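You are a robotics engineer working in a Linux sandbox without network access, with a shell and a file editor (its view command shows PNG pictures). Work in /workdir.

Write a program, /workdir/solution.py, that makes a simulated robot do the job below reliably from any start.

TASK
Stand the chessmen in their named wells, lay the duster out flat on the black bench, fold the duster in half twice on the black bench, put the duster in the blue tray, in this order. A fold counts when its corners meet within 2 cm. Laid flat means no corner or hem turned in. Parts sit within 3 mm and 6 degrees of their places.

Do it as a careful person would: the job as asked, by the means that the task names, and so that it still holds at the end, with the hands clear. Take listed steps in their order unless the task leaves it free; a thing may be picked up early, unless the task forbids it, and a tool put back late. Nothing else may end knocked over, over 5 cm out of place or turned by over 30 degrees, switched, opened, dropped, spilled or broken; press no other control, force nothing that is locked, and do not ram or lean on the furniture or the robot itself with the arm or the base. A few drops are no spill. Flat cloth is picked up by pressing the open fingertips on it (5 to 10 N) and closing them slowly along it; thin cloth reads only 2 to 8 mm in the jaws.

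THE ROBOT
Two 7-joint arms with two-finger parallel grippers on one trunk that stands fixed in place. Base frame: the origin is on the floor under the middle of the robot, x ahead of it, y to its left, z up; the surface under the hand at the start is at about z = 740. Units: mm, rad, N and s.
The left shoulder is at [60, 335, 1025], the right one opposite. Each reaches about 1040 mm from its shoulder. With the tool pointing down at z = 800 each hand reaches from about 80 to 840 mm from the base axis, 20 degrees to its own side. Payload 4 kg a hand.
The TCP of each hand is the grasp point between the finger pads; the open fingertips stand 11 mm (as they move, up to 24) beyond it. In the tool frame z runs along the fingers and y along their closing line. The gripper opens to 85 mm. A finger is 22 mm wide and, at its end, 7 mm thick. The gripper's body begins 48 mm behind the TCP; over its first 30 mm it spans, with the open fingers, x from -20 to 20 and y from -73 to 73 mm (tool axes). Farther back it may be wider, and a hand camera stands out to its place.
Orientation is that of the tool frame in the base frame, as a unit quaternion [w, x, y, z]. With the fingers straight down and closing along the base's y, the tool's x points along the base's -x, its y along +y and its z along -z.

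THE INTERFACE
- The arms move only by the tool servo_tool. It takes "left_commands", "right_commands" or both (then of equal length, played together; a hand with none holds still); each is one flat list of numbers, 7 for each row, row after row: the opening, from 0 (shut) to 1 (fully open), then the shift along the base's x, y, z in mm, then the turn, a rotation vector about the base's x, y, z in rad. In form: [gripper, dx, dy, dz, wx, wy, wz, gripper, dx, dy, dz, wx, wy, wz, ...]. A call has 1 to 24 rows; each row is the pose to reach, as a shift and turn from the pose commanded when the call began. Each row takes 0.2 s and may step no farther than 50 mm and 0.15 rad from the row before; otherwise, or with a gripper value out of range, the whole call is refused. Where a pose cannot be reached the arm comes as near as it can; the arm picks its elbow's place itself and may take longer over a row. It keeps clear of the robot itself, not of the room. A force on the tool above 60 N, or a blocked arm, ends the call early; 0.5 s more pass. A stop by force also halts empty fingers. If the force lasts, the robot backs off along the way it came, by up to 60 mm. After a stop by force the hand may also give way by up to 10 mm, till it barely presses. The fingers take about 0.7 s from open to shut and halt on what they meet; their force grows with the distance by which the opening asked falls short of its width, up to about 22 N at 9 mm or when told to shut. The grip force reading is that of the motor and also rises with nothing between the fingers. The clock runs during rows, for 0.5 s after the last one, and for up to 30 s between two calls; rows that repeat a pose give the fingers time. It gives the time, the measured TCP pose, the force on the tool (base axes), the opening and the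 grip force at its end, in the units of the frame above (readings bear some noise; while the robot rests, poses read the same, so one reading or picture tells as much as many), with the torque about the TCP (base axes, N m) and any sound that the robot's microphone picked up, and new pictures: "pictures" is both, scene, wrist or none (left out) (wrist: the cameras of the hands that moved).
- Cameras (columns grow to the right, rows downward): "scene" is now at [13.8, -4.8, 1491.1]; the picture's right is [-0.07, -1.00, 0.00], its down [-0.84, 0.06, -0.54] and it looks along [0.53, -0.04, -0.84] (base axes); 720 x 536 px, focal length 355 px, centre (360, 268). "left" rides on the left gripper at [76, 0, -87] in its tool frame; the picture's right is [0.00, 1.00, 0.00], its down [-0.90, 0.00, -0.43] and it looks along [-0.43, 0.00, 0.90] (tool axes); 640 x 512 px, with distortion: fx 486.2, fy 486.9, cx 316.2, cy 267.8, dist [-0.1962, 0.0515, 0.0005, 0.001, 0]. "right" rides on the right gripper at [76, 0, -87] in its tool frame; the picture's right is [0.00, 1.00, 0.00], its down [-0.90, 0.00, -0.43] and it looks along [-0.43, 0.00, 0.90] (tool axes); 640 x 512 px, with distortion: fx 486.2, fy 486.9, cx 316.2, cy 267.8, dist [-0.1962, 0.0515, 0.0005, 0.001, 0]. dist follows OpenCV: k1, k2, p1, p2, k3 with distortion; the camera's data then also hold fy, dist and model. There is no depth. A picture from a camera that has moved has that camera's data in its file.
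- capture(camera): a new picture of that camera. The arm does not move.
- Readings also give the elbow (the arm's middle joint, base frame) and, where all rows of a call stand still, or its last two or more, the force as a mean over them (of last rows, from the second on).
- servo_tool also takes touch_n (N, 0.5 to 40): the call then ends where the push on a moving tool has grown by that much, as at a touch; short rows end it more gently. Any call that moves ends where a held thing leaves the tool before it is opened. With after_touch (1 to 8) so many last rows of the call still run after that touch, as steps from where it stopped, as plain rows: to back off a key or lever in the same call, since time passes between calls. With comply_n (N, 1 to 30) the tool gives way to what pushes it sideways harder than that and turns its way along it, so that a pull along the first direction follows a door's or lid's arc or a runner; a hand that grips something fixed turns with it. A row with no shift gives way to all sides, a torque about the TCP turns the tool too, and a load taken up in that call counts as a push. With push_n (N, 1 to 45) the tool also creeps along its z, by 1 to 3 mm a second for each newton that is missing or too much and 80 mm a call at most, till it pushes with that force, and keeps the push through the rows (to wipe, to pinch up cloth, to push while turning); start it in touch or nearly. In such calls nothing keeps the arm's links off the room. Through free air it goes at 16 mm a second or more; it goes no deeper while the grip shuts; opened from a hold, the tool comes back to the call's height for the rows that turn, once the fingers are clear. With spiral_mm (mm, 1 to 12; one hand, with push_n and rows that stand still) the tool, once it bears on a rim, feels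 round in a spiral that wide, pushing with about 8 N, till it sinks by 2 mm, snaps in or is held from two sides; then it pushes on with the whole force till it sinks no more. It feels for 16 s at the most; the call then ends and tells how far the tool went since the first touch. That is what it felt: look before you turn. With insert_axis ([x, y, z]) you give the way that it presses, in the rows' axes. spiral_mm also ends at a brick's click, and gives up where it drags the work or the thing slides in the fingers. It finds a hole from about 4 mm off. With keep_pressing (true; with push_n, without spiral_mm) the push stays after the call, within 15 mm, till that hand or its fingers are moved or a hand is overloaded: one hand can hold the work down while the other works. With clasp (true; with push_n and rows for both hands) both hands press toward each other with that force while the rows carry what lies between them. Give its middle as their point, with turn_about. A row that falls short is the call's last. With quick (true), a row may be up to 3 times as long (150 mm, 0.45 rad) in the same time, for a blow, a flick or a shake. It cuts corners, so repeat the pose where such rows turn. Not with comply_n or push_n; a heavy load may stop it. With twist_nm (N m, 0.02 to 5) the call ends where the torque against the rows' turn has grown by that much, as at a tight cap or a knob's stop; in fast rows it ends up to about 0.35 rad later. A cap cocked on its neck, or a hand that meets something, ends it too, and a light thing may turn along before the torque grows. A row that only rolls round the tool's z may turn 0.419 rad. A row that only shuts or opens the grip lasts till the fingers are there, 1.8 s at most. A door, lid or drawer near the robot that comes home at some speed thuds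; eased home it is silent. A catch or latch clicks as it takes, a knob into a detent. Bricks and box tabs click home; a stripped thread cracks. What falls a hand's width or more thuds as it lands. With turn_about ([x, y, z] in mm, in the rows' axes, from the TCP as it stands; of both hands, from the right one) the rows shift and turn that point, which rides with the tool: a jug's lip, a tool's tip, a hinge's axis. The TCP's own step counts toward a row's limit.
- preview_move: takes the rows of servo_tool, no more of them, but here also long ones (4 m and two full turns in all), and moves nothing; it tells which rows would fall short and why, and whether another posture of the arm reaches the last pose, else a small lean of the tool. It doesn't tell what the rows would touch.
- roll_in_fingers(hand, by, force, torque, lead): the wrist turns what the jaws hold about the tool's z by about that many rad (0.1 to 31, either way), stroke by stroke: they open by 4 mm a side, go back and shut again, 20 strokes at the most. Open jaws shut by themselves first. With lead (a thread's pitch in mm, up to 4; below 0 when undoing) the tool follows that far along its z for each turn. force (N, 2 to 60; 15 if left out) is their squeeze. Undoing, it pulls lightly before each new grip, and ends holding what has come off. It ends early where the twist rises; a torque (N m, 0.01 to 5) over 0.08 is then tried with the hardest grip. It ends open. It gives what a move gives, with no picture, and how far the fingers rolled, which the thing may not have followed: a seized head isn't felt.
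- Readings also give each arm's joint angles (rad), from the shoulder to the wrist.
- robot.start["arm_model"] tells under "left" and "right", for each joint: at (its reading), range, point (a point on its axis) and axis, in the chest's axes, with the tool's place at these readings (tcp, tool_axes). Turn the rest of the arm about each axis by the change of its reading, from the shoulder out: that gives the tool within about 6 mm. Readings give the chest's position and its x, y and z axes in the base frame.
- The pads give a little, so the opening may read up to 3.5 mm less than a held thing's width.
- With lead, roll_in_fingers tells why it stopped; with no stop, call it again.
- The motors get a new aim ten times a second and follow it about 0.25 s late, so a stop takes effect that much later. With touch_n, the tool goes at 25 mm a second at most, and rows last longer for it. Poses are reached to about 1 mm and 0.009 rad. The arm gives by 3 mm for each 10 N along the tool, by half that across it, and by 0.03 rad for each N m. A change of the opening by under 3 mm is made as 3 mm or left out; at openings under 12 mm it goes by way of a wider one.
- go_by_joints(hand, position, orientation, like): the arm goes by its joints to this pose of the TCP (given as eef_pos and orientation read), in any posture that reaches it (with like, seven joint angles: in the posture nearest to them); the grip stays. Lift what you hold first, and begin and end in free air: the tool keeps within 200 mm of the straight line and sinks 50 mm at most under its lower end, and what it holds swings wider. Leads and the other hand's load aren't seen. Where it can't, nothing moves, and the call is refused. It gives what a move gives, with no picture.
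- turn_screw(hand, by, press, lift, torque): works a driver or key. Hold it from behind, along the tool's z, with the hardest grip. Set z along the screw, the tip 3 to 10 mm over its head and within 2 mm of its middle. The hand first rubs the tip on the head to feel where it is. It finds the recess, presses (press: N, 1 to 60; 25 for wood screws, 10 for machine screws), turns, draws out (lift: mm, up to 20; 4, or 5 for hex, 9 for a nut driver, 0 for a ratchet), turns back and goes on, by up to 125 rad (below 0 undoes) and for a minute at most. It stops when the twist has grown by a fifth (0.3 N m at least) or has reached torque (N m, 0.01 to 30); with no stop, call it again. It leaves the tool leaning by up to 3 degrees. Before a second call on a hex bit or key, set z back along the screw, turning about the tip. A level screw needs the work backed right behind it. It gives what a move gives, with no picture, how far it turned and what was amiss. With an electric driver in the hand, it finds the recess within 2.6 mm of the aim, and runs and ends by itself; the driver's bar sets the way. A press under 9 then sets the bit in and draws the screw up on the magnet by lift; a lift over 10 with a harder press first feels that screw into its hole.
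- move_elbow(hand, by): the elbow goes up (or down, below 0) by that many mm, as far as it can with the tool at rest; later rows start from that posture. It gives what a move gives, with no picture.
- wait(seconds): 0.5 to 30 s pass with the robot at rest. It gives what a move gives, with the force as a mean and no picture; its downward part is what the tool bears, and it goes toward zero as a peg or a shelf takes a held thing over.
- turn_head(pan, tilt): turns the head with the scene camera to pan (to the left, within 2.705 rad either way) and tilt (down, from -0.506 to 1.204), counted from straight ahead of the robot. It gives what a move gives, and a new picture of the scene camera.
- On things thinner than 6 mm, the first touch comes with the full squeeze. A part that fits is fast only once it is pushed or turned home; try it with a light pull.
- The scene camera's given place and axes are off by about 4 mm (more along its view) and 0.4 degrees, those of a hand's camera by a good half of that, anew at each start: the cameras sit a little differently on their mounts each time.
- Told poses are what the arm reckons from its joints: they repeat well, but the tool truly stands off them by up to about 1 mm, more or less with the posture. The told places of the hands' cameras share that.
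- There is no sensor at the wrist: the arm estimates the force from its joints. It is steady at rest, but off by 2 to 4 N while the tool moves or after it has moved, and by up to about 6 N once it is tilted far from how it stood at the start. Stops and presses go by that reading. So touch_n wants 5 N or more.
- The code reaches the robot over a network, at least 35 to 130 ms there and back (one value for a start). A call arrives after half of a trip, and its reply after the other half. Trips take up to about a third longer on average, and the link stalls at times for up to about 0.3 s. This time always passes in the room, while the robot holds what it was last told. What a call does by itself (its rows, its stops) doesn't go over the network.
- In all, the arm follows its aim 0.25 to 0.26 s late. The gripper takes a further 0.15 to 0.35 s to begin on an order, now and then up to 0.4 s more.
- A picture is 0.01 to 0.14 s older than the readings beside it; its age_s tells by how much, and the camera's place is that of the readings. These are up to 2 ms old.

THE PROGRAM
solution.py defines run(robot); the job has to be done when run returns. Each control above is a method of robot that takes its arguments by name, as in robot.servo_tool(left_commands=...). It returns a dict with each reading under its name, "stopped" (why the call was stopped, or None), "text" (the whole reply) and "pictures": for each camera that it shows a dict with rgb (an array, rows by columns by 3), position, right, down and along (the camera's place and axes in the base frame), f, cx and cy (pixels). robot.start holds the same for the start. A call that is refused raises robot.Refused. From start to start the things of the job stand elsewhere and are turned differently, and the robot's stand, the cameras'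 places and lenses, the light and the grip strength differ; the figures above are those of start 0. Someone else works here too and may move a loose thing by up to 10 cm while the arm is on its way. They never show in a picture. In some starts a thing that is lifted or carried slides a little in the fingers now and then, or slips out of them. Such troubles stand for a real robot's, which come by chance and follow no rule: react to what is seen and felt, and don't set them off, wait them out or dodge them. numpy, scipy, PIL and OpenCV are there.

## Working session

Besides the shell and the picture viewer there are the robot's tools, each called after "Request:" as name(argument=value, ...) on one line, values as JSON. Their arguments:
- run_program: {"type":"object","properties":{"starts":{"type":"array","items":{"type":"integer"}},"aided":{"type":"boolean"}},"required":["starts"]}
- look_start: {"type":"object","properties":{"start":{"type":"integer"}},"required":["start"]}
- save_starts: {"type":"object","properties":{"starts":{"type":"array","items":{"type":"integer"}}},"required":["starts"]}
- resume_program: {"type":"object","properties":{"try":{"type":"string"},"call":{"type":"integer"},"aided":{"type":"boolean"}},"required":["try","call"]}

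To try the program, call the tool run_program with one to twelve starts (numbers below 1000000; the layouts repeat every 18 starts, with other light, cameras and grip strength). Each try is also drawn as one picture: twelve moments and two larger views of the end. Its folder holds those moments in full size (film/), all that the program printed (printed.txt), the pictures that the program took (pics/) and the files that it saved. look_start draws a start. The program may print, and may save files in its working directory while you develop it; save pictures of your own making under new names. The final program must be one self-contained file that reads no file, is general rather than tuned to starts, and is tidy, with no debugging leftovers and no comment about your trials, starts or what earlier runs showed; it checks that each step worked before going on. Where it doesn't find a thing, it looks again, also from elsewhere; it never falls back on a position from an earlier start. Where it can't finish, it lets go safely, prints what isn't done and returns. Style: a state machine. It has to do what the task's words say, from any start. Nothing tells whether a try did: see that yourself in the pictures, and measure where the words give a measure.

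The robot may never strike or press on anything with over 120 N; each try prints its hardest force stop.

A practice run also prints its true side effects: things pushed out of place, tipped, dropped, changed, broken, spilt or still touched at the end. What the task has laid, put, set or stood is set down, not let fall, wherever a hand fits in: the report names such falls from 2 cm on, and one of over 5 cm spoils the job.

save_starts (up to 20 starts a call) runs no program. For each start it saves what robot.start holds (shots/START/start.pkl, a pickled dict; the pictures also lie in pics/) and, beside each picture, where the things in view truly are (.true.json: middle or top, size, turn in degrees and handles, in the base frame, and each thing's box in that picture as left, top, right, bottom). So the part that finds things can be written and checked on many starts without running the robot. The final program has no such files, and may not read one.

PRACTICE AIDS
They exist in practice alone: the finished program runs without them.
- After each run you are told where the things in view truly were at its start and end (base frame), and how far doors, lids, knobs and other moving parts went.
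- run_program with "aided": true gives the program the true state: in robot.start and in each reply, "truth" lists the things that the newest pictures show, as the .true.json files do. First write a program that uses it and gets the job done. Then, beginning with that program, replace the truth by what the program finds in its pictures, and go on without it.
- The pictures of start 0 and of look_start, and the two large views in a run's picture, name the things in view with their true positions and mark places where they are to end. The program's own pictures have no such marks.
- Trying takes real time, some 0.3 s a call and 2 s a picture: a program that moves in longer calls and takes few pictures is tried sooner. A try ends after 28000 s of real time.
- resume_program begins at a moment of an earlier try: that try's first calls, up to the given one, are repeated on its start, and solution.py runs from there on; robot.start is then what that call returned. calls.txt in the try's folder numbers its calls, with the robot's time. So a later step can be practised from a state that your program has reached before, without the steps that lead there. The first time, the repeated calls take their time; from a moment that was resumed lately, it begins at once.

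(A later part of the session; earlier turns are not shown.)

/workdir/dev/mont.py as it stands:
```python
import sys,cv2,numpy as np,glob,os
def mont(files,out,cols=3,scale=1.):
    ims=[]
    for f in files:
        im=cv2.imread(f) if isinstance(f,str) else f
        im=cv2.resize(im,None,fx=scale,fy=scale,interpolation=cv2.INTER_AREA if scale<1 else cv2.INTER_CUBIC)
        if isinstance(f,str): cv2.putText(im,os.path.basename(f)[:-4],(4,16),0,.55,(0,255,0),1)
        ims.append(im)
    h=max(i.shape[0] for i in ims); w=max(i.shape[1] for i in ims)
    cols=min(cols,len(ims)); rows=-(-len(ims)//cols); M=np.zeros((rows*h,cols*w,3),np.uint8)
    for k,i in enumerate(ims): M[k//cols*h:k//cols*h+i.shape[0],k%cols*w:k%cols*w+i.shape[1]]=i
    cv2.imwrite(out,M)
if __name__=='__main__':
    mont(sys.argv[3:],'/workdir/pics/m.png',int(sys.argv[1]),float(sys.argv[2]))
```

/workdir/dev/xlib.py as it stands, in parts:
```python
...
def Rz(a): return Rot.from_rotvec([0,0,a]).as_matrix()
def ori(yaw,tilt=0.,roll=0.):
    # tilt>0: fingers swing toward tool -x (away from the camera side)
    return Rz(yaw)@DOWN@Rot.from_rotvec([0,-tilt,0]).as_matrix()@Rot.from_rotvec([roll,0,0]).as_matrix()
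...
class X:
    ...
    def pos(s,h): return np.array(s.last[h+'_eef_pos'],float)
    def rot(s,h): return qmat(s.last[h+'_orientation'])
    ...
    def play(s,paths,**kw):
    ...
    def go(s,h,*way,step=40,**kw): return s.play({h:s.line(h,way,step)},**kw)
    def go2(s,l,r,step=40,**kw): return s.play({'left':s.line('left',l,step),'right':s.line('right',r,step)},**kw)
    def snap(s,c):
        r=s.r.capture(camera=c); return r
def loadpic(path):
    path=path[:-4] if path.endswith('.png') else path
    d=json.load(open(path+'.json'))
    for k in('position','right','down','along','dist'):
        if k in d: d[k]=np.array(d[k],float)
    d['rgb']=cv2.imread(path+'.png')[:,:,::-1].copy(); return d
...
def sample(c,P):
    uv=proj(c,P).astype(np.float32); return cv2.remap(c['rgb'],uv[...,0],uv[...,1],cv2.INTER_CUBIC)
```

View /workdir/pics/m.png

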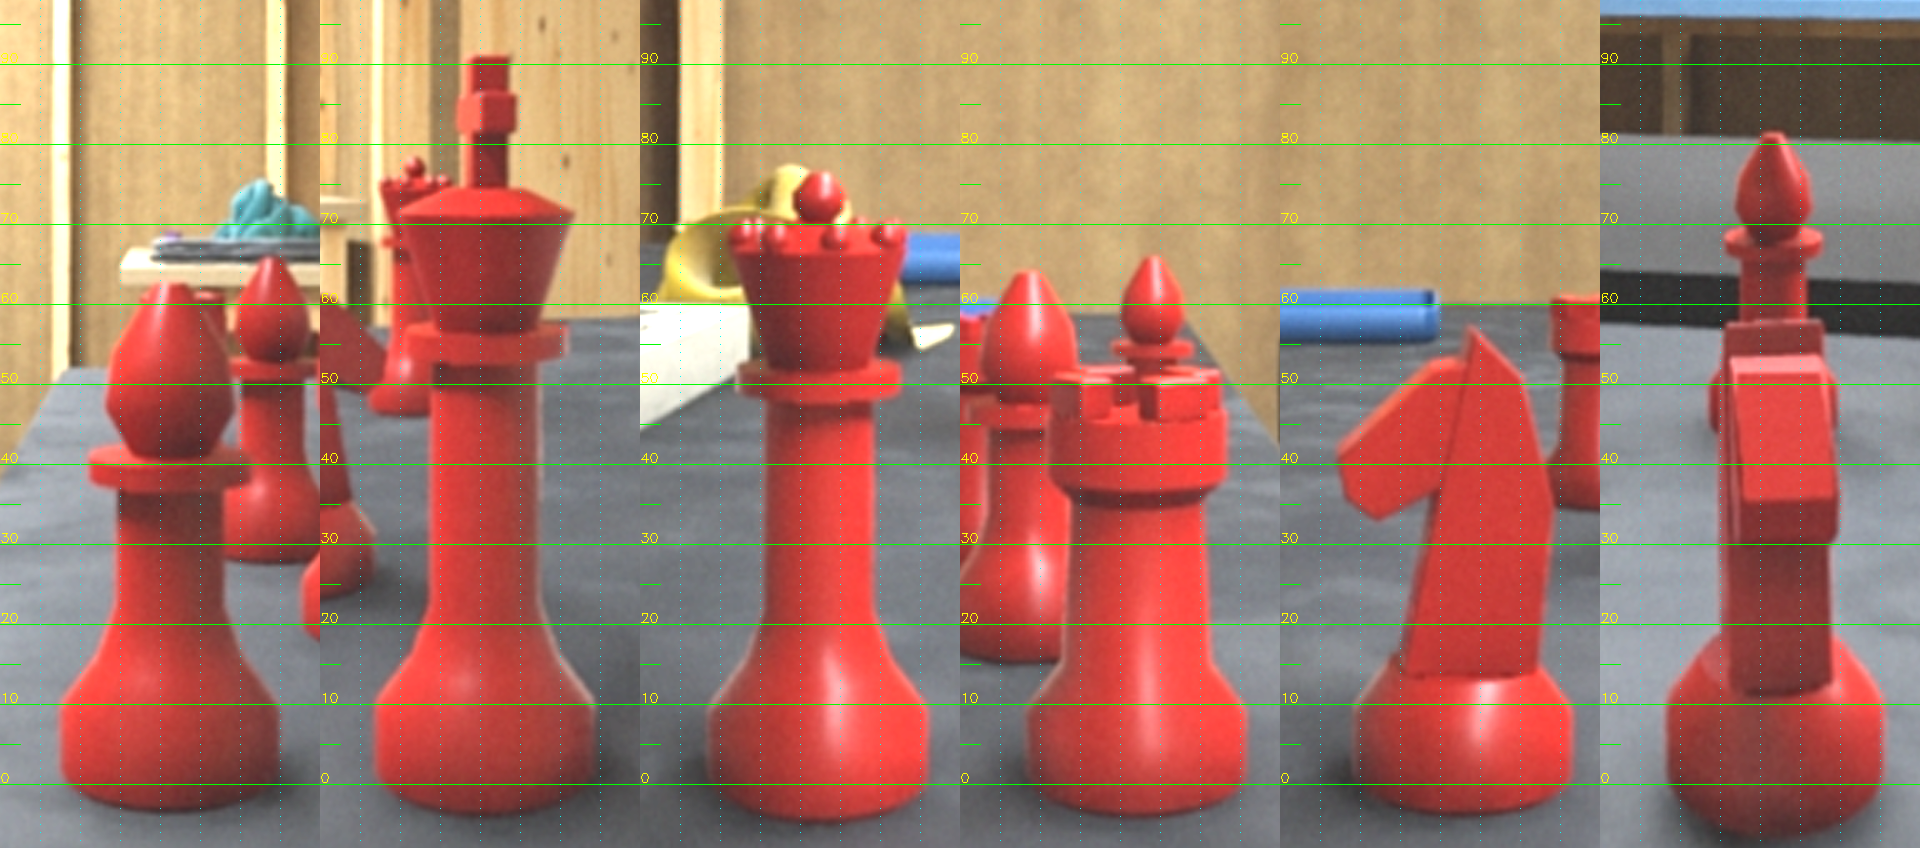

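```bash
cd /workdir && python3 - <<'E'
import sys; sys.path.insert(0,'dev')
from xlib import *
out=[]
for f in ['runs/003_start0/pics/011_left','runs/003_start0/pics/013_left']:
    c=loadpic(f); S=6; a=np.arange(-112,112,1/S); b=np.arange(66,-66,-1/S); R=Rz(np.radians(-101))
    P=np.array([578,133,764])+a[None,:,None]*R[:,0]+b[:,None,None]*R[:,1]
    im=sample(c,P)[:,:,::-1].copy()
    for k in range(-110,111,10):
        im[::6,int((k+112)*S)]=(255,0,0) if k%50 else (0,0,255)
    for k in range(-60,61,10):
        im[int((66-k)*S),::6]=(255,0,0) if k%50 else (0,0,255)
    out.append(im)
cv2.imwrite('pics/m.png',out[0])
E
```

```text
(no output)
```

View /workdir/pics/m.png

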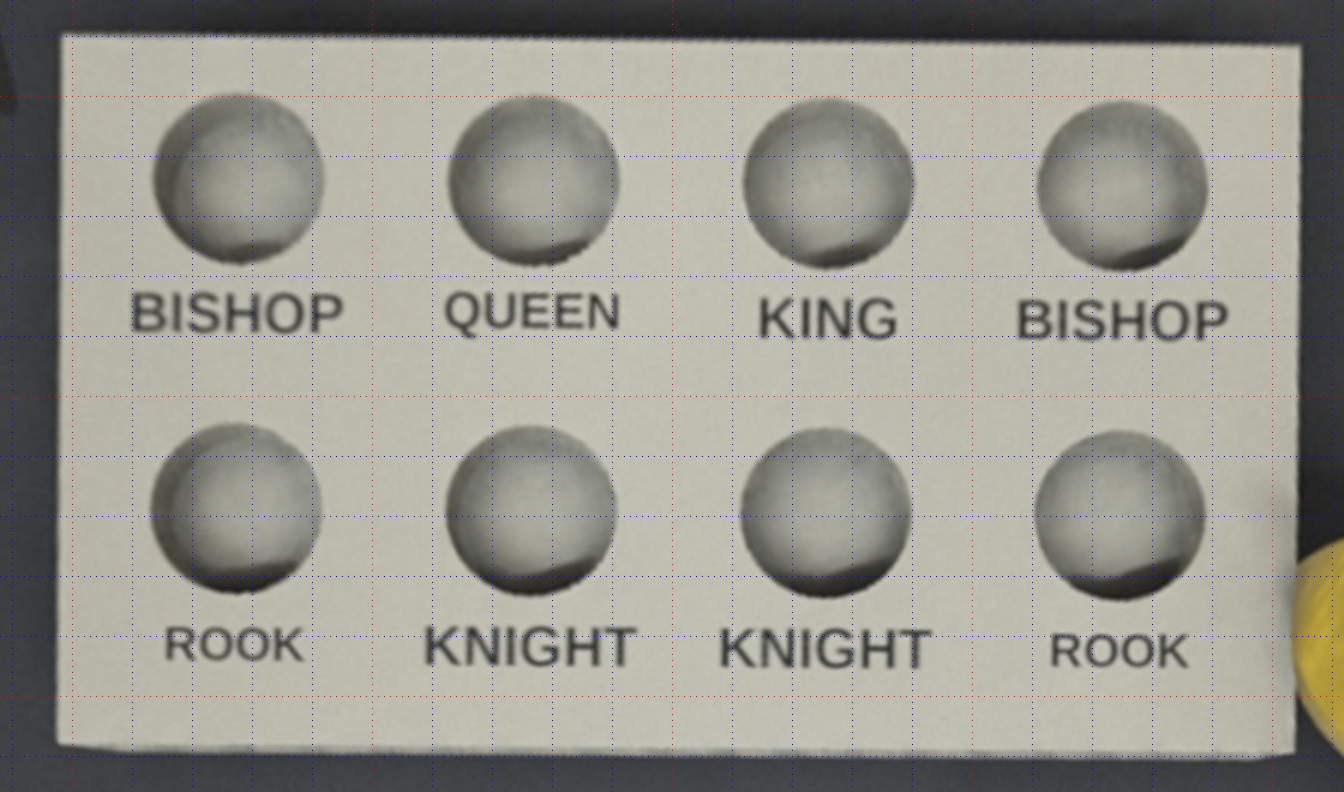

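```bash
cd /workdir && cat >> dev/xlib.py <<'E'
def duster(x,cam='scene'):
    r=x.snap(cam)
    for t in r['truth']:
        if t['name']=='duster':
            print('duster',t['own_corners'],'open',t['lies_open'],'top',t['top_z'],'ctr',t['centre']); return np.array(t['own_corners'],float)
def brief(x,h,tag=''):
    l=x.last; print(tag,'t',l['t'],l['stopped'] or '',h[0],l[h+'_eef_pos'],'F',l[h+'_contact_force'],'o',l[h+'_opening'],'g',l[h+'_grip_force'],'rt',round(time.time()-T0))
T0=time.time()
E
cat > dev/show.sh <<'E'
#!/bin/bash
# show.sh cols scale [pattern]
cd /workdir; R=${R:-$(ls -d runs/*|tail -1)}; python3 dev/mont.py $1 $2 $(ls $R/pics/*${3}*.png | grep -v 000_ | tail -n ${N:-30})
E
chmod +x dev/show.sh
cat > solution.py <<'E'
import sys; sys.path.insert(0,'/workdir/dev')
from xlib import *
def run(robot):
    x=X(robot)
    x.go2([([450,520,1050],ori(.3))],[([450,-300,1050],ori(-.5))])
    C=duster(x); c=C[1]
    x.go('right',([c[0],c[1]+15,900],ori(-1.57),.5));x.snap('right')
    x.go('right',([c[0],c[1]+15,775],));brief(x,'right')
    x.go('right',([c[0],c[1]+15,745],),step=5,touch_n=5);brief(x,'right'); print(x.last['text'][-400:])
    p=x.pos('right');R=x.rot('right')
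    x.play({'right':[(g,p,R) for g in np.linspace(.5,0,8)]},push_n=6);brief(x,'right');x.snap('right')
    x.go('right',([c[0],c[1]+15,900],));brief(x,'right');x.snap('right')
    x.go('right',([520,0,1180],));brief(x,'right');duster(x)
    x.go('left',([520,330,1000],ori(1.57)),([520,330,1000],ori(1.57,-1.2)));x.snap('left')
    x.go('right',(None,ori(-3.14)));x.snap('left');duster(x)
    # drag down on the bench
    x.go('right',([560,50,1130],),([300,-50,790],),step=25);brief(x,'right');duster(x)
E
```

```text
(no output)
```

Request:
run_program(starts=[2], aided=true)

```text
start 2: the program ran to its end; ended at 34 s after 21 calls; force stops 0; side effects: cm cloth is still touched; picture: runs/005_start2/film.png
truly, at the start (base frame, mm): cream show stand middle [536.0, 348.0, 752.0], turned -153.0 degrees; red bishop middle [384.0, 375.0, 771.0], turned -88.0 degrees; red queen middle [285.0, 439.0, 779.0], turned -148.0 degrees; red king middle [308.0, 561.0, 786.0], turned -20.0 degrees; red bishop middle [270.0, 332.0, 771.0], turned 26.0 degrees; red rook middle [381.0, 543.0, 766.0], turned 86.0 degrees; red knight middle [494.0, 529.0, 769.0], turned -169.0 degrees; red knight middle [326.0, 343.0, 769.0], turned 58.0 degrees; red rook middle [386.0, 286.0, 766.0], turned -3.0 degrees; duster middle [566.0, 137.0, 760.0], its own corners [[603.0, 106.0, 741.0], [564.0, 43.0, 741.0], [525.0, 126.0, 773.0], [602.0, 208.0, 741.0]], 22% lying open; tray top [440.0, -280.0, 744.0], turned -90.0 degrees; leaflet middle [841.0, 344.0, 873.0], turned -87.0 degrees; blue tray middle [440.0, -280.0, 751.0], turned -90.0 degrees
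truly, at the end (base frame, mm): cream show stand middle [536.0, 348.0, 752.0], turned -153.0 degrees; red bishop middle [384.0, 375.0, 771.0], turned -88.0 degrees; red queen middle [285.0, 439.0, 779.0], turned -148.0 degrees; red king middle [308.0, 561.0, 786.0], turned -20.0 degrees; red bishop middle [270.0, 332.0, 771.0], turned 26.0 degrees; red rook middle [381.0, 543.0, 766.0], turned 86.0 degrees; red knight middle [494.0, 529.0, 769.0], turned -169.0 degrees; red knight middle [326.0, 343.0, 769.0], turned 58.0 degrees; red rook middle [386.0, 286.0, 766.0], turned -3.0 degrees; duster middle [543.0, -11.0, 1057.0], its own corners [[527.0, 12.0, 1065.0], [479.0, 25.0, 1121.0], [591.0, 28.0, 977.0], [527.0, 4.0, 899.0]], 10% lying open; black bench top [610.0, 80.0, 740.0], turned -90.0 degrees; tray top [440.0, -280.0, 744.0], turned -90.0 degrees; leaflet middle [841.0, 344.0, 873.0], turned -87.0 degrees
duster [[603.0, 106.0, 741.0], [564.0, 43.0, 741.0], [525.0, 126.0, 773.0], [602.0, 208.0, 741.0]] open 0.22 top 798.0 ctr [566.0, 137.0, 760.0]
 t 7.6  r [563.9, 56.5, 775.3] F [0.7, -3.1, -2.1] o 42.8 g 0.1 rt 8
STOP stopped in row 4 (right hand): the force on the tool changed by as much as was asked; the commanded pose now lies on the row's line, as far along as the tool got
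 t 9.1 stopped in row 4 (right hand): the force on the tool changed by as much as was asked; the commanded pose now lies on the row's line, as far along as the tool got r [563.9, 57.9, 765.3] F [-0.1, 1.3, -0.7] o 43.2 g 0.2 rt 13
1.122]
right_elbow: [319.2, -67.0, 1227.0]
right joints allow a turn about the tool's z of: [4.538, -2.618]
chest position: [-0.2, 0.2, 1024.8]
chest axes: [[1.0, 0.0, 0.0], [0.0, 1.0, 0.0], [0.0, 0.0, 1.0]]
head pan, tilt: [0.089, 1.183]
stopped in row 4 (right hand): the force on the tool changed by as much as was asked; the commanded pose now lies on the row's line, as far along as the tool got
 t 17.5  r [565.1, 59.3, 769.3] F [1.1, 0.6, 6.8] o 6.8 g 7.4 rt 43
 t 19.1  r [562.1, 55.7, 893.1] F [1.6, 0.6, -0.7] o 2.9 g 30.0 rt 49
 t 23.1  r [521.5, 0.8, 1166.7] F [0.1, 0.9, -1.6] o 2.9 g 29.4 rt 64
duster [[528.0, 27.0, 1082.0], [491.0, -28.0, 1140.0], [473.0, 66.0, 1002.0], [528.0, 25.0, 923.0]] open 0.11 top 1177.0 ctr [524.0, 41.0, 1081.0]
duster [[539.0, 15.0, 1084.0], [493.0, 30.0, 1141.0], [597.0, 31.0, 995.0], [539.0, -1.0, 919.0]] open 0.1 top 1176.0 ctr [556.0, -8.0, 1077.0]
 t 33.6  r [506.8, -3.7, 1146.5] F [0.0, 1.5, -0.6] o 2.9 g 30.0 rt 96
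duster [[526.0, 12.0, 1065.0], [479.0, 25.0, 1121.0], [587.0, 28.0, 976.0], [522.0, 5.0, 900.0]] open 0.1 top 1156.0 ctr [542.0, -11.0, 1057.0]
```

```bash
cd /workdir; dev/show.sh 3 0.8
```

```text
(no output)
```

View /workdir/pics/m.png

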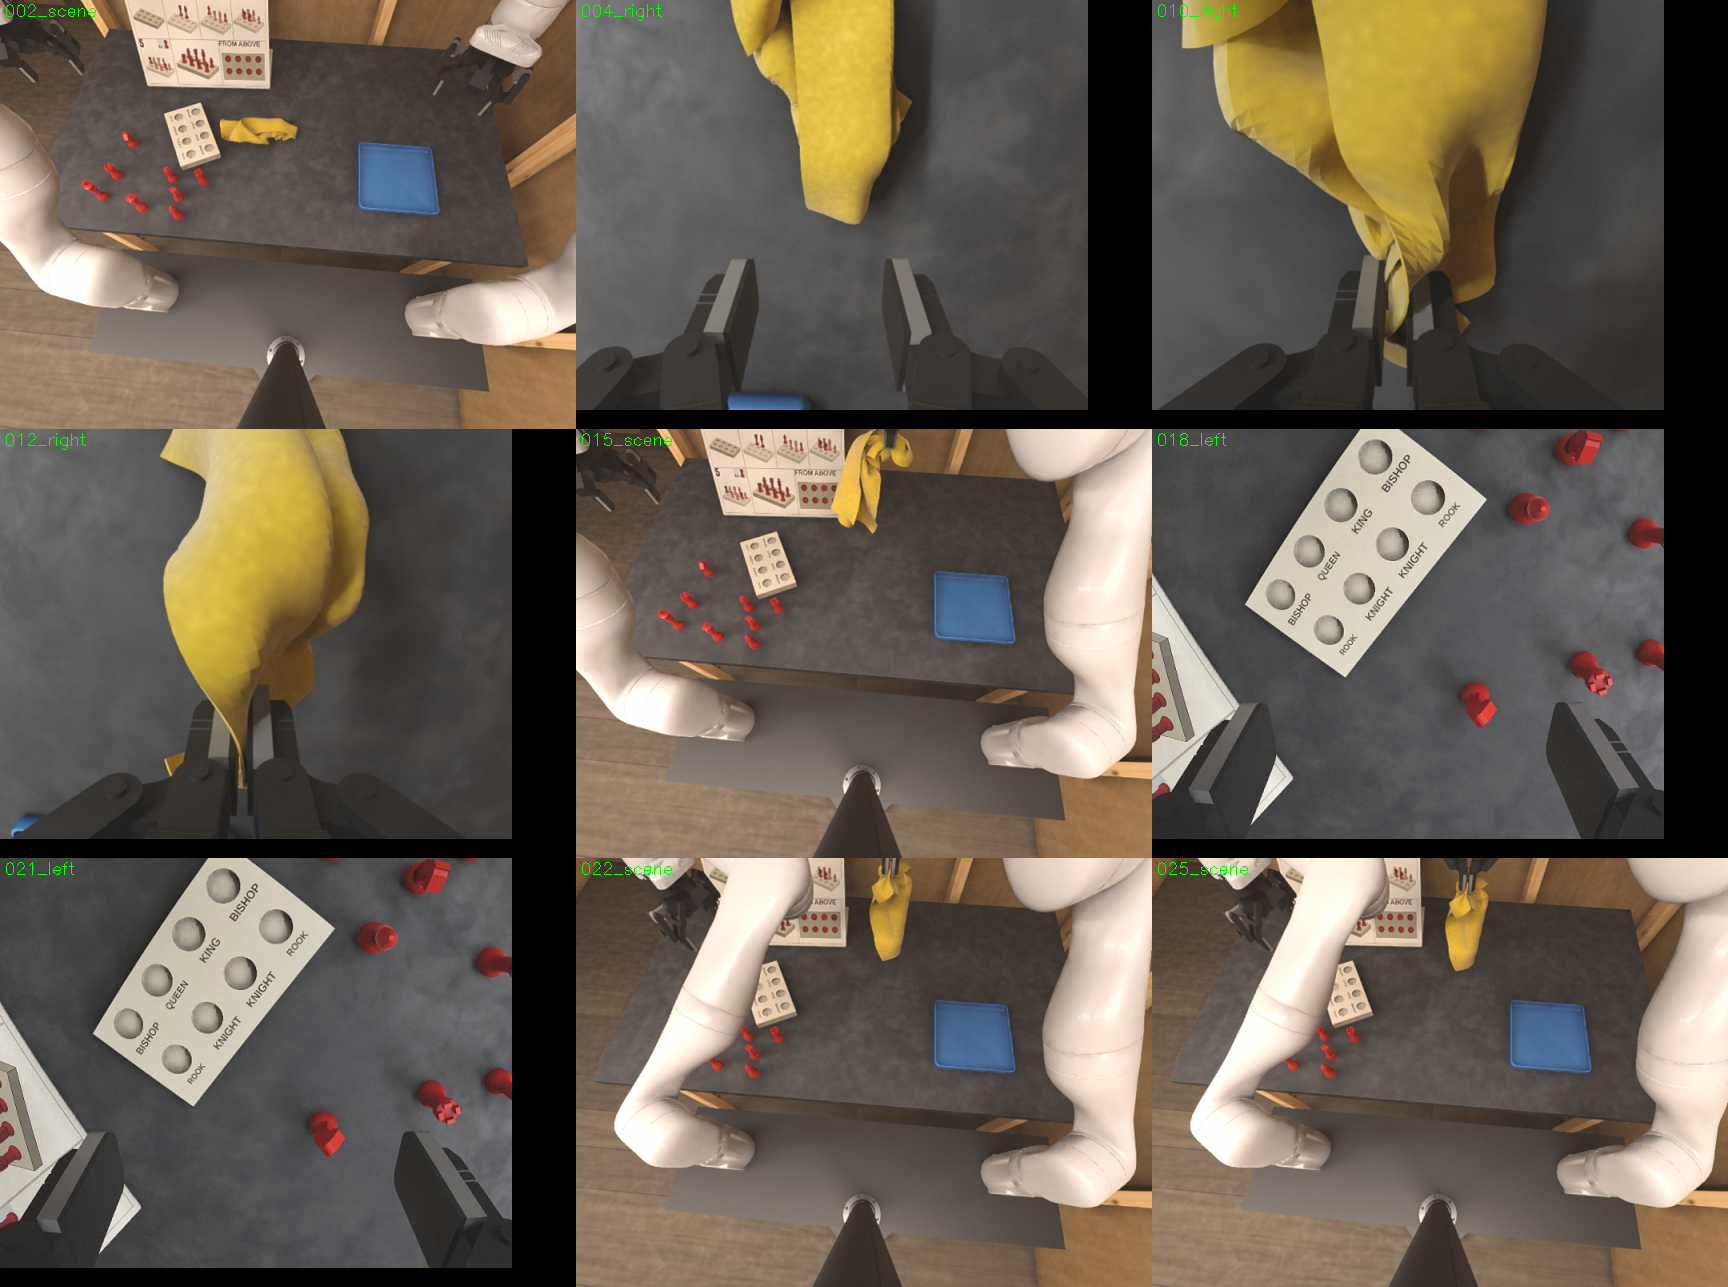

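```bash
cd /workdir && mkdir -p src && cat > src/a_head.py <<'E'
"""Stand the chessmen in their wells, then lay out, fold and put away the duster.

Units are mm, rad and N, in the robot's base frame. The job is a state machine (class Job);
every state looks before it acts and checks its own result.
"""
import itertools

import cv2
import numpy as np
from scipy import ndimage
from scipy.optimize import least_squares, linear_sum_assignment
from scipy.spatial.transform import Rotation

UP = np.array([0.0, 0.0, 1.0])
BENCH_Z = 740.0


class Setback(Exception):
    """A step did not work; the state machine looks again and retries."""


# ---------------------------------------------------------------- geometry

def unit(v):
    v = np.asarray(v, float)
    return v / max(np.linalg.norm(v), 1e-9)


def wrap(angle, period=2 * np.pi):
    return (angle + period / 2) % period - period / 2


def heading(angle):
    return np.array([np.cos(angle), np.sin(angle)])


def bearing(v):
    return float(np.arctan2(v[1], v[0]))


def left_of(v):
    return np.array([-v[1], v[0]])


def at_height(xy, z):
    """Points in the plane, lifted to height z."""
    xy = np.asarray(xy, float)[..., :2]
    return np.concatenate([xy, np.broadcast_to(z, xy.shape[:-1])[..., None]], -1)


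def turn(rotvec):
    return Rotation.from_rotvec(rotvec).as_matrix()


def turn_z(angle):
    return turn([0.0, 0.0, angle])


def rotvec_of(matrix):
    return Rotation.from_matrix(matrix).as_rotvec()


TOOL_DOWN = np.diag([-1.0, 1.0, -1.0])


def tool_frame(yaw, lean=0.0):
    """Fingers down, the camera looking toward `yaw`; `lean` swings the fingers that way too."""
    return turn_z(yaw) @ TOOL_DOWN @ turn([0.0, -lean, 0.0])


def swing_and_yaw(frame):
    """Splits a tool frame into a swing away from straight down and a yaw."""
    axis = np.cross(-UP, frame[:, 2])
    swing = unit(axis) * np.arctan2(np.linalg.norm(axis), -frame[2, 2])
    return swing, bearing(-(turn(-swing) @ frame)[:, 0])

E
cat > src/b_arm.py <<'E'

# ---------------------------------------------------------------- arms

FULL_OPENING = 85.0
UPPER_ARM, FOREARM, WRIST_TO_TCP = 421.0, 314.4, 309.5
ROWS_PER_CALL = 20


def fingertip_reach(opening):
    """How far the fingertips stand beyond the TCP at this opening."""
    return np.interp(opening, [0, 20, 43, 65, 85], [24.0, 23.6, 21.6, 17.5, 11.0])


class Arm:
    """One arm: its readings, what it can reach, and straight paths for it."""

    def __init__(self, body, name):
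        self.body, self.name = body, name
        self.side = 1 if name == 'left' else -1
        self.shoulder = np.array([60.0, 335.0 * self.side, 1025.0])
        self.grip = min(self.opening, FULL_OPENING)

    def reading(self, key):
        return np.array(self.body.readings[f'{self.name}_{key}'], float)

    @property
    def position(self):
        return self.reading('eef_pos')

    @property
    def frame(self):
        return Rotation.from_quat(np.roll(self.reading('orientation'), -1)).as_matrix()

    @property
    def opening(self):
        return float(self.reading('opening'))

    def posture(self, position, frame):
        """With the elbow up: shoulder-to-wrist span, wrist bend, wrist roll (0..2 pi), bearing."""
        reach = np.asarray(position, float) - WRIST_TO_TCP * frame[:, 2] - self.shoulder
        span = np.linalg.norm(reach)
        cos_rise = (UPPER_ARM ** 2 + span ** 2 - FOREARM ** 2) / (2 * UPPER_ARM * span)
        rise = np.arccos(np.clip(cos_rise, -1, 1)) + np.arcsin(reach[2] / span)
        elbow = UPPER_ARM * np.append(np.cos(rise) * unit(reach[:2]), np.sin(rise))
        forearm = unit(reach - elbow)
        hinge = unit(np.cross(forearm, frame[:, 2]))
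        bend = np.arccos(np.clip(forearm @ frame[:, 2], -1, 1))
        roll = np.arctan2(-hinge @ frame[:, 0], hinge @ frame[:, 1]) % (2 * np.pi)
        return span, bend, roll, bearing(reach)

    def can_reach(self, position, frame):
        span, bend, roll, _ = self.posture(position, frame)
        return 256 < span < 718 and 0.25 < bend < 1.95 and abs(roll - np.pi) < 2.85

    def path(self, waypoints, step=45.0):
        """Rows (grip, position, frame) through waypoints (position, frame), either may be None.

        The wrist turns the way round that keeps its last joint in range.
        """
        position, frame = self.position, self.frame
        swing, yaw = swing_and_yaw(frame)
        roll = np.pi - self.side * self.reading('joint angles')[6]
        toward = bearing(position - WRIST_TO_TCP * frame[:, 2] - self.reading('elbow'))
        rows = []
        for goal, goal_frame in waypoints:
            goal = position if goal is None else np.asarray(goal, float)
            keep_frame = goal_frame is None
            goal_frame = frame if keep_frame else goal_frame
            goal_swing, goal_yaw = swing_and_yaw(goal_frame)
            _, _, goal_roll, goal_toward = self.posture(goal, goal_frame)
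            expected = 0.0 if keep_frame else goal_roll - roll + wrap(goal_toward - toward)
            yaw_change = expected + wrap(goal_yaw - yaw - expected)
            swing_change = np.linalg.norm(goal_swing - swing)
            count = int(np.ceil(max(np.linalg.norm(goal - position) / step,
                                    (abs(yaw_change) + swing_change) / 0.14, 1)))
            for t in np.arange(1, count + 1) / count:
                between = turn(swing + t * (goal_swing - swing)) @ tool_frame(yaw + t * yaw_change)
                rows.append((self.grip, position + t * (goal - position), between))
            roll += yaw_change - wrap(goal_toward - toward)
            position, frame, swing, yaw, toward = goal, goal_frame, goal_swing, goal_yaw, goal_toward
        return rows

    def move(self, *waypoints, step=45.0, grip=None):
        if grip is not None:
            self.grip = grip
        self.body.play({self: self.path(waypoints, step)})

    def shift(self, by, step=45.0, **options):
        """A straight move relative to the commanded pose. Tells whether it was stopped."""
        count = int(np.clip(np.ceil(np.linalg.norm(by) / step), 1, 24))
        rows = [[self.grip / FULL_OPENING, *np.multiply(by, (k + 1) / count), 0, 0, 0]
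                for k in range(count)]
        return self.body.servo({self: rows}, **options)

    def set_grip(self, opening, rows=1, **options):
        steps = np.linspace(self.grip, opening, rows + 1)[1:]
        self.grip = opening
        self.body.servo({self: [[g / FULL_OPENING, 0, 0, 0, 0, 0, 0] for g in steps]}, **options)


class Body:
    """The robot: both arms, the head and the cameras."""

    def __init__(self, robot):
        self.robot = robot
        self.readings = dict(robot.start)
        self.left, self.right = Arm(self, 'left'), Arm(self, 'right')
        self.arms = (self.left, self.right)
        self.mount_errors = {}

    def call(self, control, **arguments):
        try:
            reply = getattr(self.robot, control)(**arguments)
        except self.robot.Refused as refusal:
            raise Setback(f'{control} was refused: {refusal}') from refusal
        self.readings.update(reply)
        return reply

    def servo(self, rows_by_arm, **options):
        commands = {f'{arm.name}_commands': [float(v) for row in rows for v in row]
                    for arm, rows in rows_by_arm.items()}
        return bool(self.call('servo_tool', **commands, **options)['stopped'])

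    def play(self, paths, tolerance=8.0):
        """Plays the arms' paths together, and raises a Setback if one does not get there."""
        count = max(len(path) for path in paths.values())
        bases = {arm: (arm.position, arm.frame) for arm in paths}
        for first in range(0, count, ROWS_PER_CALL):
            rows = {arm: [] for arm in paths}
            for arm, path in paths.items():
                origin, origin_frame = bases[arm]
                for k in range(first, min(first + ROWS_PER_CALL, count)):
                    grip, position, frame = path[min(k, len(path) - 1)]
                    rows[arm].append([grip / FULL_OPENING, *(position - origin),
                                      *rotvec_of(frame @ origin_frame.T)])
                arm.grip, bases[arm] = grip, (position, frame)
            stopped = self.servo(rows)
            for arm, (position, frame) in bases.items():
                if (np.linalg.norm(arm.position - position) > tolerance
                        or np.linalg.norm(rotvec_of(frame @ arm.frame.T)) > 0.08):
                    why = self.readings['stopped'] if stopped else 'out of reach'
                    raise Setback(f'the {arm.name} hand did not arrive: {why}')

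    def move_both(self, left_waypoints, right_waypoints, step=45.0):
        self.play({self.left: self.left.path(left_waypoints, step),
                   self.right: self.right.path(right_waypoints, step)})

    def look(self, camera):
        picture = self.call('capture', camera=camera)['pictures'][camera]
        return View(picture, self.mount_errors.get(camera))

    def aim_head(self, point):
        """Turns the head toward a point and returns its view."""
        pan = bearing(point)
        tilt = min(np.arctan2(1490.0 - point[2], np.hypot(point[0], point[1])), 1.2)
        return View(self.call('turn_head', pan=pan, tilt=float(tilt))['pictures']['scene'])

E
cat > src/c_view.py <<'E'

# ---------------------------------------------------------------- pictures

class View:
    """A picture without lens distortion, and its pinhole camera."""

    def __init__(self, picture, mount_error=None):
        self.rgb = np.ascontiguousarray(picture['rgb'])
        self.valid = np.ones(self.rgb.shape[:2], bool)
        self.f = float(picture['f'])
        self.centre = np.array([picture['cx'], picture['cy']], float)
        if 'dist' in picture:
            self._undistort(picture)
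        axes = np.array([picture[k] for k in ('right', 'down', 'along')], float).T
        self.told = np.array(picture['position'], float), Rotation.from_matrix(axes).as_matrix()
        self.correct(np.zeros(6) if mount_error is None else mount_error)

    def _undistort(self, picture, border=45):
        height, width = self.valid.shape
        lens = np.array([[self.f, 0, self.centre[0]],
                         [0, picture.get('fy', self.f), self.centre[1]], [0, 0, 1]])
        self.centre = self.centre + border
        pinhole = np.array([[self.f, 0, self.centre[0]], [0, self.f, self.centre[1]], [0, 0, 1]])
        u, v = cv2.initUndistortRectifyMap(lens, np.array(picture['dist'], float), None, pinhole,
                                           (width + 2 * border, height + 2 * border), cv2.CV_32FC1)
        self.rgb = cv2.remap(self.rgb, u, v, cv2.INTER_LINEAR, borderMode=cv2.BORDER_REPLICATE)
        self.valid = (u > 1) & (u < width - 2) & (v > 1) & (v < height - 2)

    def correct(self, mount_error):
        """Applies the camera's mounting error: a shift and a turn in its own axes."""
        position, axes = self.told
        self.position = position + axes @ mount_error[:3]
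        self.axes = axes @ turn(mount_error[3:])

    def project(self, points):
        local = (np.asarray(points, float) - self.position) @ self.axes
        return self.centre + self.f * local[..., :2] / np.maximum(local[..., 2:], 1.0)

    def rays(self, pixels):
        return at_height((np.asarray(pixels, float) - self.centre) / self.f, 1.0) @ self.axes.T

    def on_plane(self, pixels, z):
        rays = self.rays(pixels)
        return self.position + rays * (z - self.position[2]) / np.minimum(rays[..., 2:], -1e-3)

    def sample(self, image, points):
        """The image's values where these points appear; zero outside the picture."""
        pixels = self.project(points).astype(np.float32)
        return pick(image, pixels)

    def sees(self, points):
        return self.sample(self.valid, points) > 0.99


def pick(image, pixels):
    """Bilinear samples of an image at an array of pixel positions."""
    image = np.asarray(image, np.float32)
    flat = np.asarray(pixels, np.float32).reshape(-1, 2)
    width = 1024
    padded = np.resize(flat, (-(-max(len(flat), 1) // width), width, 2))
    values = cv2.remap(image, padded, None, cv2.INTER_LINEAR).reshape(-1, *image.shape[2:])
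    return values[:len(flat)].reshape(np.shape(pixels)[:-1] + image.shape[2:])

E
cat > dev/dbg.py <<'E'

# ---- DEV ONLY
import time as _time, json as _json
_T0=_time.time()
def log(*a):
    print(*[np.round(v,1).tolist() if isinstance(v,np.ndarray) else (round(float(v),2) if isinstance(v,(float,np.floating)) else v) for v in a],flush=True)
def brief(arm,tag=''):
    r=arm.body.readings; log(tag,'t',r['t'],arm.name[0],arm.position,'F',arm.reading('contact_force'),'o',arm.opening,'g',arm.reading('grip_force'),(r['stopped'] or '')[:40],'rt',round(_time.time()-_T0))
def truth(body,name='duster',cam='scene'):
    if cam: body.look(cam)
    out=[t for t in body.readings.get('truth',[]) if t['name']==name]
    if name=='duster':
        if not out: return None
        t=out[0]; log('duster',np.array(t['own_corners']).astype(int).tolist(),'open',t['lies_open'],'top',t['top_z'],'t',body.readings['t'],'rt',round(_time.time()-_T0)); return np.array(t['own_corners'],float)
    return out
def loadpic(path):
    path=path[:-4] if path.endswith('.png') else path
    d=_json.load(open(path+'.json')); d['rgb']=cv2.imread(path+'.png')[:,:,::-1].copy(); return d
E
cat > dev/build.sh <<'E'
#!/bin/bash
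# build.sh [experiment.py] : concatenates the sources into solution.py
cd /workdir
cat src/*.py dev/dbg.py > dev/lib.py
if [ -n "$1" ]; then cat dev/lib.py $1 > solution.py; else cat src/*.py > solution.py; fi
python3 -m py_compile solution.py
E
chmod +x dev/build.sh
cat > dev/e.py <<'E'
def run(robot):
    b=Body(robot); L,R=b.left,b.right
    def chk(a):
        s=a.posture(a.position,a.frame); q=a.reading('joint angles'); log(a.name,np.array(s),'q',q,'roll',np.pi-a.side*q[6])
    chk(L);chk(R)
    R.move(([450,-250,1100],tool_frame(-1.57)));chk(R)
    L.move(([450,300,1050],tool_frame(-1.57)));chk(L)
    F=tool_frame(-1.57,1.57)
    L.move(([450,20,1000],F));chk(L)
    R.move(([450,-100,1130],tool_frame(1.57,-.2)));chk(R)
    for o in(85,45,30,0):
        L.set_grip(o); brief(L); b.look('right'); log(L.position,np.round(L.frame,3).tolist())
    R.move(([450,-100,1180],None))
    L.move((None,F@turn_z(1.57)));chk(L);b.look('right'); log(L.position,np.round(L.frame,3).tolist())
    b.look('left')
    for o in(10,20,40,60,85):
        L.set_grip(o); brief(L);b.look('left')
E
dev/build.sh dev/e.py
```

```text
(no output)
```

Request:
run_program(starts=[2])

```text
start 2: the program ran to its end; ended at 32 s after 27 calls; force stops 0; side effects: none; picture: runs/006_start2/film.png
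truly, at the start (base frame, mm): cream show stand middle [536.0, 348.0, 752.0], turned -153.0 degrees; red bishop middle [384.0, 375.0, 771.0], turned -88.0 degrees; red queen middle [285.0, 439.0, 779.0], turned -148.0 degrees; red king middle [308.0, 561.0, 786.0], turned -20.0 degrees; red bishop middle [270.0, 332.0, 771.0], turned 26.0 degrees; red rook middle [381.0, 543.0, 766.0], turned 86.0 degrees; red knight middle [494.0, 529.0, 769.0], turned -169.0 degrees; red knight middle [326.0, 343.0, 769.0], turned 58.0 degrees; red rook middle [386.0, 286.0, 766.0], turned -3.0 degrees; duster middle [566.0, 137.0, 760.0], its own corners [[603.0, 106.0, 741.0], [564.0, 43.0, 741.0], [525.0, 126.0, 773.0], [602.0, 208.0, 741.0]], 22% lying open; tray top [440.0, -280.0, 744.0], turned -90.0 degrees; leaflet middle [841.0, 344.0, 873.0], turned -87.0 degrees; blue tray middle [440.0, -280.0, 751.0], turned -90.0 degrees
truly, at the end (base frame, mm): cream show stand middle [536.0, 348.0, 752.0], turned -153.0 degrees; red bishop middle [384.0, 375.0, 771.0], turned -88.0 degrees; red queen middle [285.0, 439.0, 779.0], turned -148.0 degrees; red king middle [308.0, 561.0, 786.0], turned -20.0 degrees; red bishop middle [270.0, 332.0, 771.0], turned 26.0 degrees; red rook middle [381.0, 543.0, 766.0], turned 86.0 degrees; red knight middle [494.0, 529.0, 769.0], turned -169.0 degrees; red knight middle [326.0, 343.0, 769.0], turned 58.0 degrees; red rook middle [386.0, 286.0, 766.0], turned -3.0 degrees; duster middle [566.0, 137.0, 760.0], its own corners [[603.0, 106.0, 741.0], [564.0, 43.0, 741.0], [525.0, 126.0, 773.0], [602.0, 208.0, 741.0]], 22% lying open; black bench top [610.0, 80.0, 740.0], turned -90.0 degrees; tray top [440.0, -280.0, 744.0], turned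 -90.0 degrees; blue tray middle [440.0, -280.0, 751.0], turned -90.0 degrees
left [579.7, 1.4, 5.9, 0.4] q [0.1, 0.5, 0.8, 1.4, -0.4, 1.4, -2.4] roll 5.59
right [582.9, 1.5, 5.5, 0.8] q [0.8, 0.3, 0.0, 1.3, -0.0, 1.5, 2.4] roll 5.51
right [554.3, 1.5, 4.5, 0.2] q [0.5, 0.2, 0.4, 1.5, -0.1, 1.5, 1.4] roll 4.59
left [514.9, 1.3, 4.8, -0.1] q [0.4, 0.2, 0.4, 1.6, -0.1, 1.3, -1.6] roll 4.7
left [392.7, 1.6, 3.4, -0.0] q [0.0, 0.8, 0.0, 2.1, -1.6, 1.6, -0.2] roll 3.38
right [637.6, 1.8, 0.9, 0.6] q [1.1, 0.5, 0.9, 1.1, -0.2, 1.8, -1.9] roll 1.28
 t 16.1 l [450.7, 19.5, 999.4] F [-1.2, 0.2, -0.2] o 85.2 g 0.0  rt 10
[450.7, 19.5, 999.4] [[0.0, 1.0, 0.0], [0.0, 0.0, -1.0], [-1.0, 0.0, 0.0]]
 t 17.7 l [450.8, 19.5, 999.4] F [-1.2, 0.2, -0.3] o 45.1 g 0.0  rt 12
[450.8, 19.5, 999.4] [[0.0, 1.0, 0.0], [0.0, 0.0, -1.0], [-1.0, 0.0, 0.0]]
 t 19.1 l [450.8, 19.6, 999.4] F [-1.3, 0.2, -0.2] o 30.4 g 0.0  rt 13
[450.8, 19.6, 999.4] [[0.0, 1.0, 0.0], [0.0, 0.0, -1.0], [-1.0, 0.0, 0.0]]
 t 20.6 l [450.7, 19.5, 999.4] F [-1.3, 0.2, -0.3] o 0.0 g 22.4  rt 15
[450.7, 19.5, 999.4] [[0.0, 1.0, -0.002], [0.002, -0.002, -1.0], [-1.0, -0.0, -0.002]]
left [391.5, 1.6, 1.8, -0.0] q [-0.0, 0.8, -0.0, 2.1, -1.6, 1.6, 1.3] roll 1.82
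[450.3, 19.9, 1000.2] [[1.0, -0.001, -0.001], [-0.001, -0.003, -1.0], [0.001, 1.0, -0.003]]
 t 26.2 l [450.2, 19.8, 1000.2] F [-0.8, 1.0, -1.5] o 10.0 g 0.0  rt 20
 t 27.6 l [450.2, 19.8, 1000.2] F [-0.8, 1.0, -1.5] o 19.9 g 0.1  rt 21
 t 29.1 l [450.2, 19.8, 1000.2] F [-0.7, 0.9, -1.6] o 40.0 g 0.0  rt 22
 t 30.7 l [450.2, 19.8, 1000.2] F [-0.7, 1.0, -1.5] o 60.0 g 0.1  rt 24
 t 32.2 l [450.2, 19.8, 1000.2] F [-0.8, 1.0, -1.5] o 84.8 g 0.0  rt 25
```

```bash
cd /workdir && ls runs/006_start2/pics/*.png | tr '\n' ' '; python3 - <<'E'
import sys,glob; sys.path.insert(0,'dev')
from lib import *
fs=sorted(glob.glob('runs/006_start2/pics/*right.png'))[1:]
out=[]
for f in [fs[0],fs[1],fs[3],fs[4]]:
    v=View(loadpic(f)); S=2.5; a=np.arange(-110,110,1/S); b=np.arange(-230,35,1/S)
    P=np.array([450.5,19.6,1000])+a[None,:,None]*np.array([1,0,0])+b[:,None,None]*np.array([0,-1,0])
    im=np.clip(255*(v.sample(v.rgb,P)/255)**.6,0,255).astype(np.uint8)[:,:,::-1].copy()
    for k in range(-100,101,20): im[::4,int((k+110)*S)]=(255,0,0) if k else (0,0,255)
    for k in range(-220,30,20): im[int((k+230)*S),::4]=(255,0,0) if k else (0,0,255)
    out.append(im)
cv2.imwrite('pics/m.png',np.hstack(out))
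E
```

```text
runs/006_start2/pics/000_left.png runs/006_start2/pics/000_right.png runs/006_start2/pics/000_scene.png runs/006_start2/pics/009_right.png runs/006_start2/pics/011_right.png runs/006_start2/pics/014_right.png runs/006_start2/pics/016_right.png runs/006_start2/pics/020_right.png runs/006_start2/pics/021_left.png runs/006_start2/pics/023_left.png runs/006_start2/pics/025_left.png runs/006_start2/pics/027_left.png runs/006_start2/pics/030_left.png runs/006_start2/pics/032_left.png 
```

View /workdir/pics/m.png

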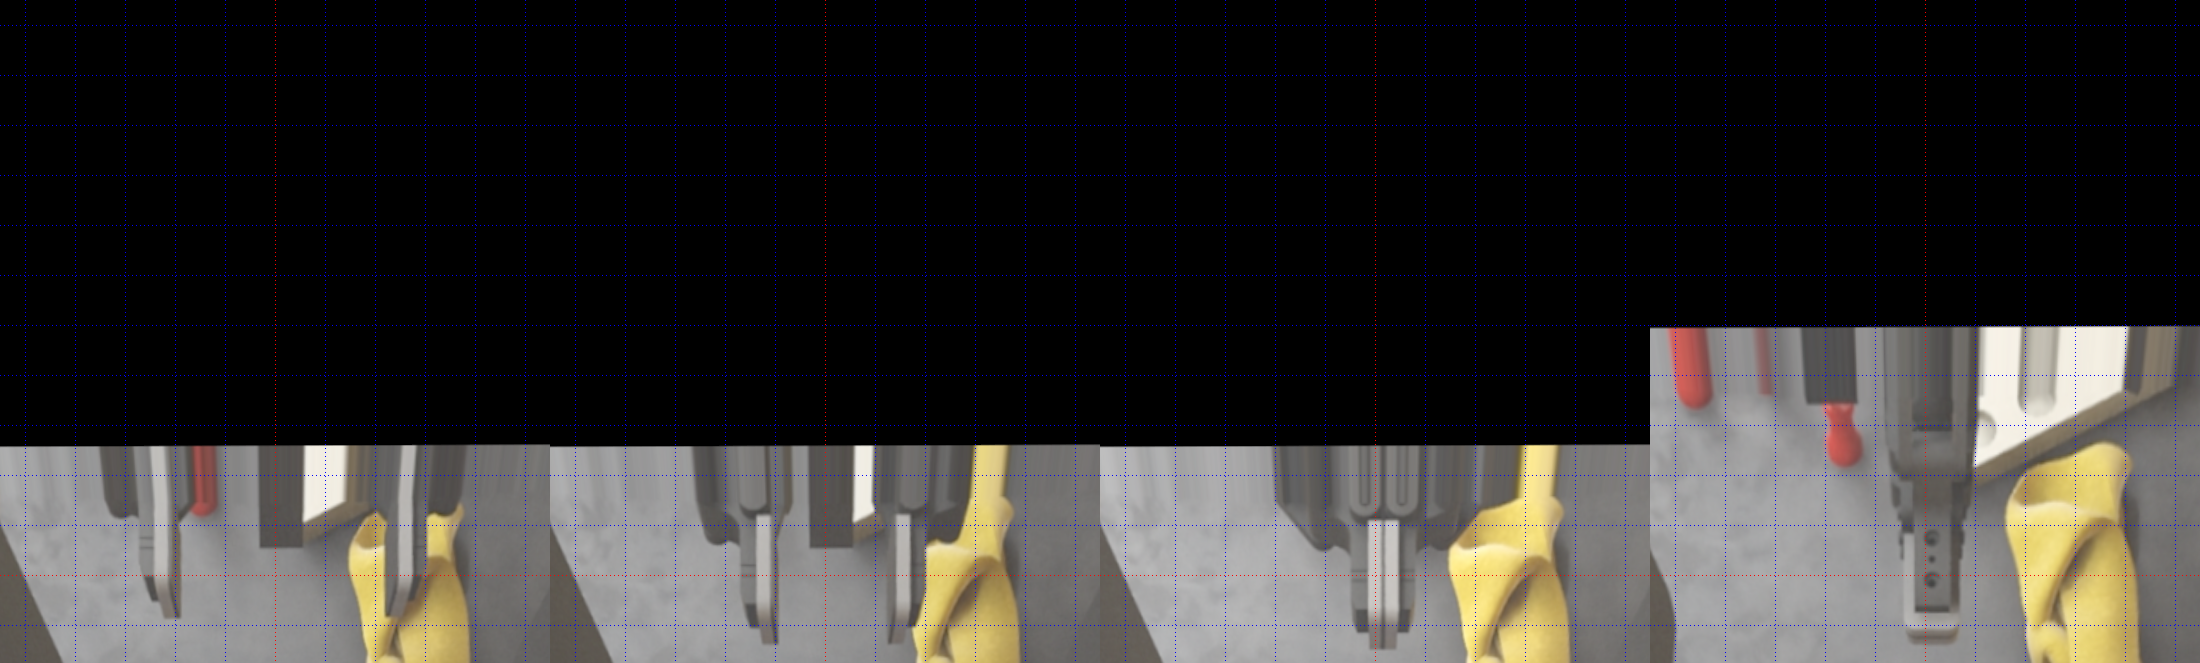

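```bash
cd /workdir && cat > dev/e.py <<'E'
def run(robot):
    b=Body(robot); L,R=b.left,b.right
    R.move(([450,-250,1100],tool_frame(-1.57)))
    L.move(([450,300,1050],tool_frame(-1.57)))
    F=tool_frame(-1.57,1.57)
    L.move(([450,-50,950],F))
    R.move(([450,0,1130],tool_frame(1.57,-.2)))
    for o in(85,40,0):
        L.set_grip(o); b.look('right')
    L.move((None,F@turn_z(1.57)));b.look('right')
E
dev/build.sh dev/e.py
```

```text
(no output)
```

Request:
run_program(starts=[2], aided=true)

```text
start 2: the program ran to its end; ended at 23 s after 13 calls; force stops 0; side effects: none; picture: runs/007_start2/film.png
truly, at the start (base frame, mm): cream show stand middle [536.0, 348.0, 752.0], turned -153.0 degrees; red bishop middle [384.0, 375.0, 771.0], turned -88.0 degrees; red queen middle [285.0, 439.0, 779.0], turned -148.0 degrees; red king middle [308.0, 561.0, 786.0], turned -20.0 degrees; red bishop middle [270.0, 332.0, 771.0], turned 26.0 degrees; red rook middle [381.0, 543.0, 766.0], turned 86.0 degrees; red knight middle [494.0, 529.0, 769.0], turned -169.0 degrees; red knight middle [326.0, 343.0, 769.0], turned 58.0 degrees; red rook middle [386.0, 286.0, 766.0], turned -3.0 degrees; duster middle [566.0, 137.0, 760.0], its own corners [[603.0, 106.0, 741.0], [564.0, 43.0, 741.0], [525.0, 126.0, 773.0], [602.0, 208.0, 741.0]], 22% lying open; tray top [440.0, -280.0, 744.0], turned -90.0 degrees; leaflet middle [841.0, 344.0, 873.0], turned -87.0 degrees; blue tray middle [440.0, -280.0, 751.0], turned -90.0 degrees
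truly, at the end (base frame, mm): cream show stand middle [536.0, 348.0, 752.0], turned -153.0 degrees; red bishop middle [384.0, 375.0, 771.0], turned -88.0 degrees; red queen middle [285.0, 439.0, 779.0], turned -148.0 degrees; red king middle [308.0, 561.0, 786.0], turned -20.0 degrees; red bishop middle [270.0, 332.0, 771.0], turned 26.0 degrees; red rook middle [381.0, 543.0, 766.0], turned 86.0 degrees; red knight middle [494.0, 529.0, 769.0], turned -169.0 degrees; red knight middle [326.0, 343.0, 769.0], turned 58.0 degrees; red rook middle [386.0, 286.0, 766.0], turned -3.0 degrees; duster middle [566.0, 137.0, 760.0], its own corners [[603.0, 106.0, 741.0], [564.0, 43.0, 741.0], [525.0, 126.0, 773.0], [602.0, 208.0, 741.0]], 22% lying open; black bench top [610.0, 80.0, 740.0], turned -90.0 degrees; tray top [440.0, -280.0, 744.0], turned -90.0 degrees; blue tray middle [440.0, -280.0, 751.0], turned -90.0 degrees
```

```bash
cd /workdir && python3 - <<'E'
import sys,glob; sys.path.insert(0,'dev')
from lib import *
fs=sorted(glob.glob('runs/007_start2/pics/*right.png'))[1:]
out=[]
for f in fs:
    v=View(loadpic(f)); S=2.; a=np.arange(-120,120,1/S); b=np.arange(-230,35,1/S)
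    P=np.array([450,-50,950])+a[None,:,None]*np.array([1,0,0])+b[:,None,None]*np.array([0,-1,0])
    im=np.clip(255*(v.sample(v.rgb,P)/255)**.6,0,255).astype(np.uint8)[:,:,::-1].copy()
    for k in range(-100,101,20): im[::4,int((k+120)*S)]=(255,0,0) if k else (0,0,255)
    for k in range(-220,30,20): im[int((k+230)*S),::4]=(255,0,0) if k else (0,0,255)
    out.append(im)
cv2.imwrite('pics/m.png',np.hstack(out))
E
```

```text
(no output)
```

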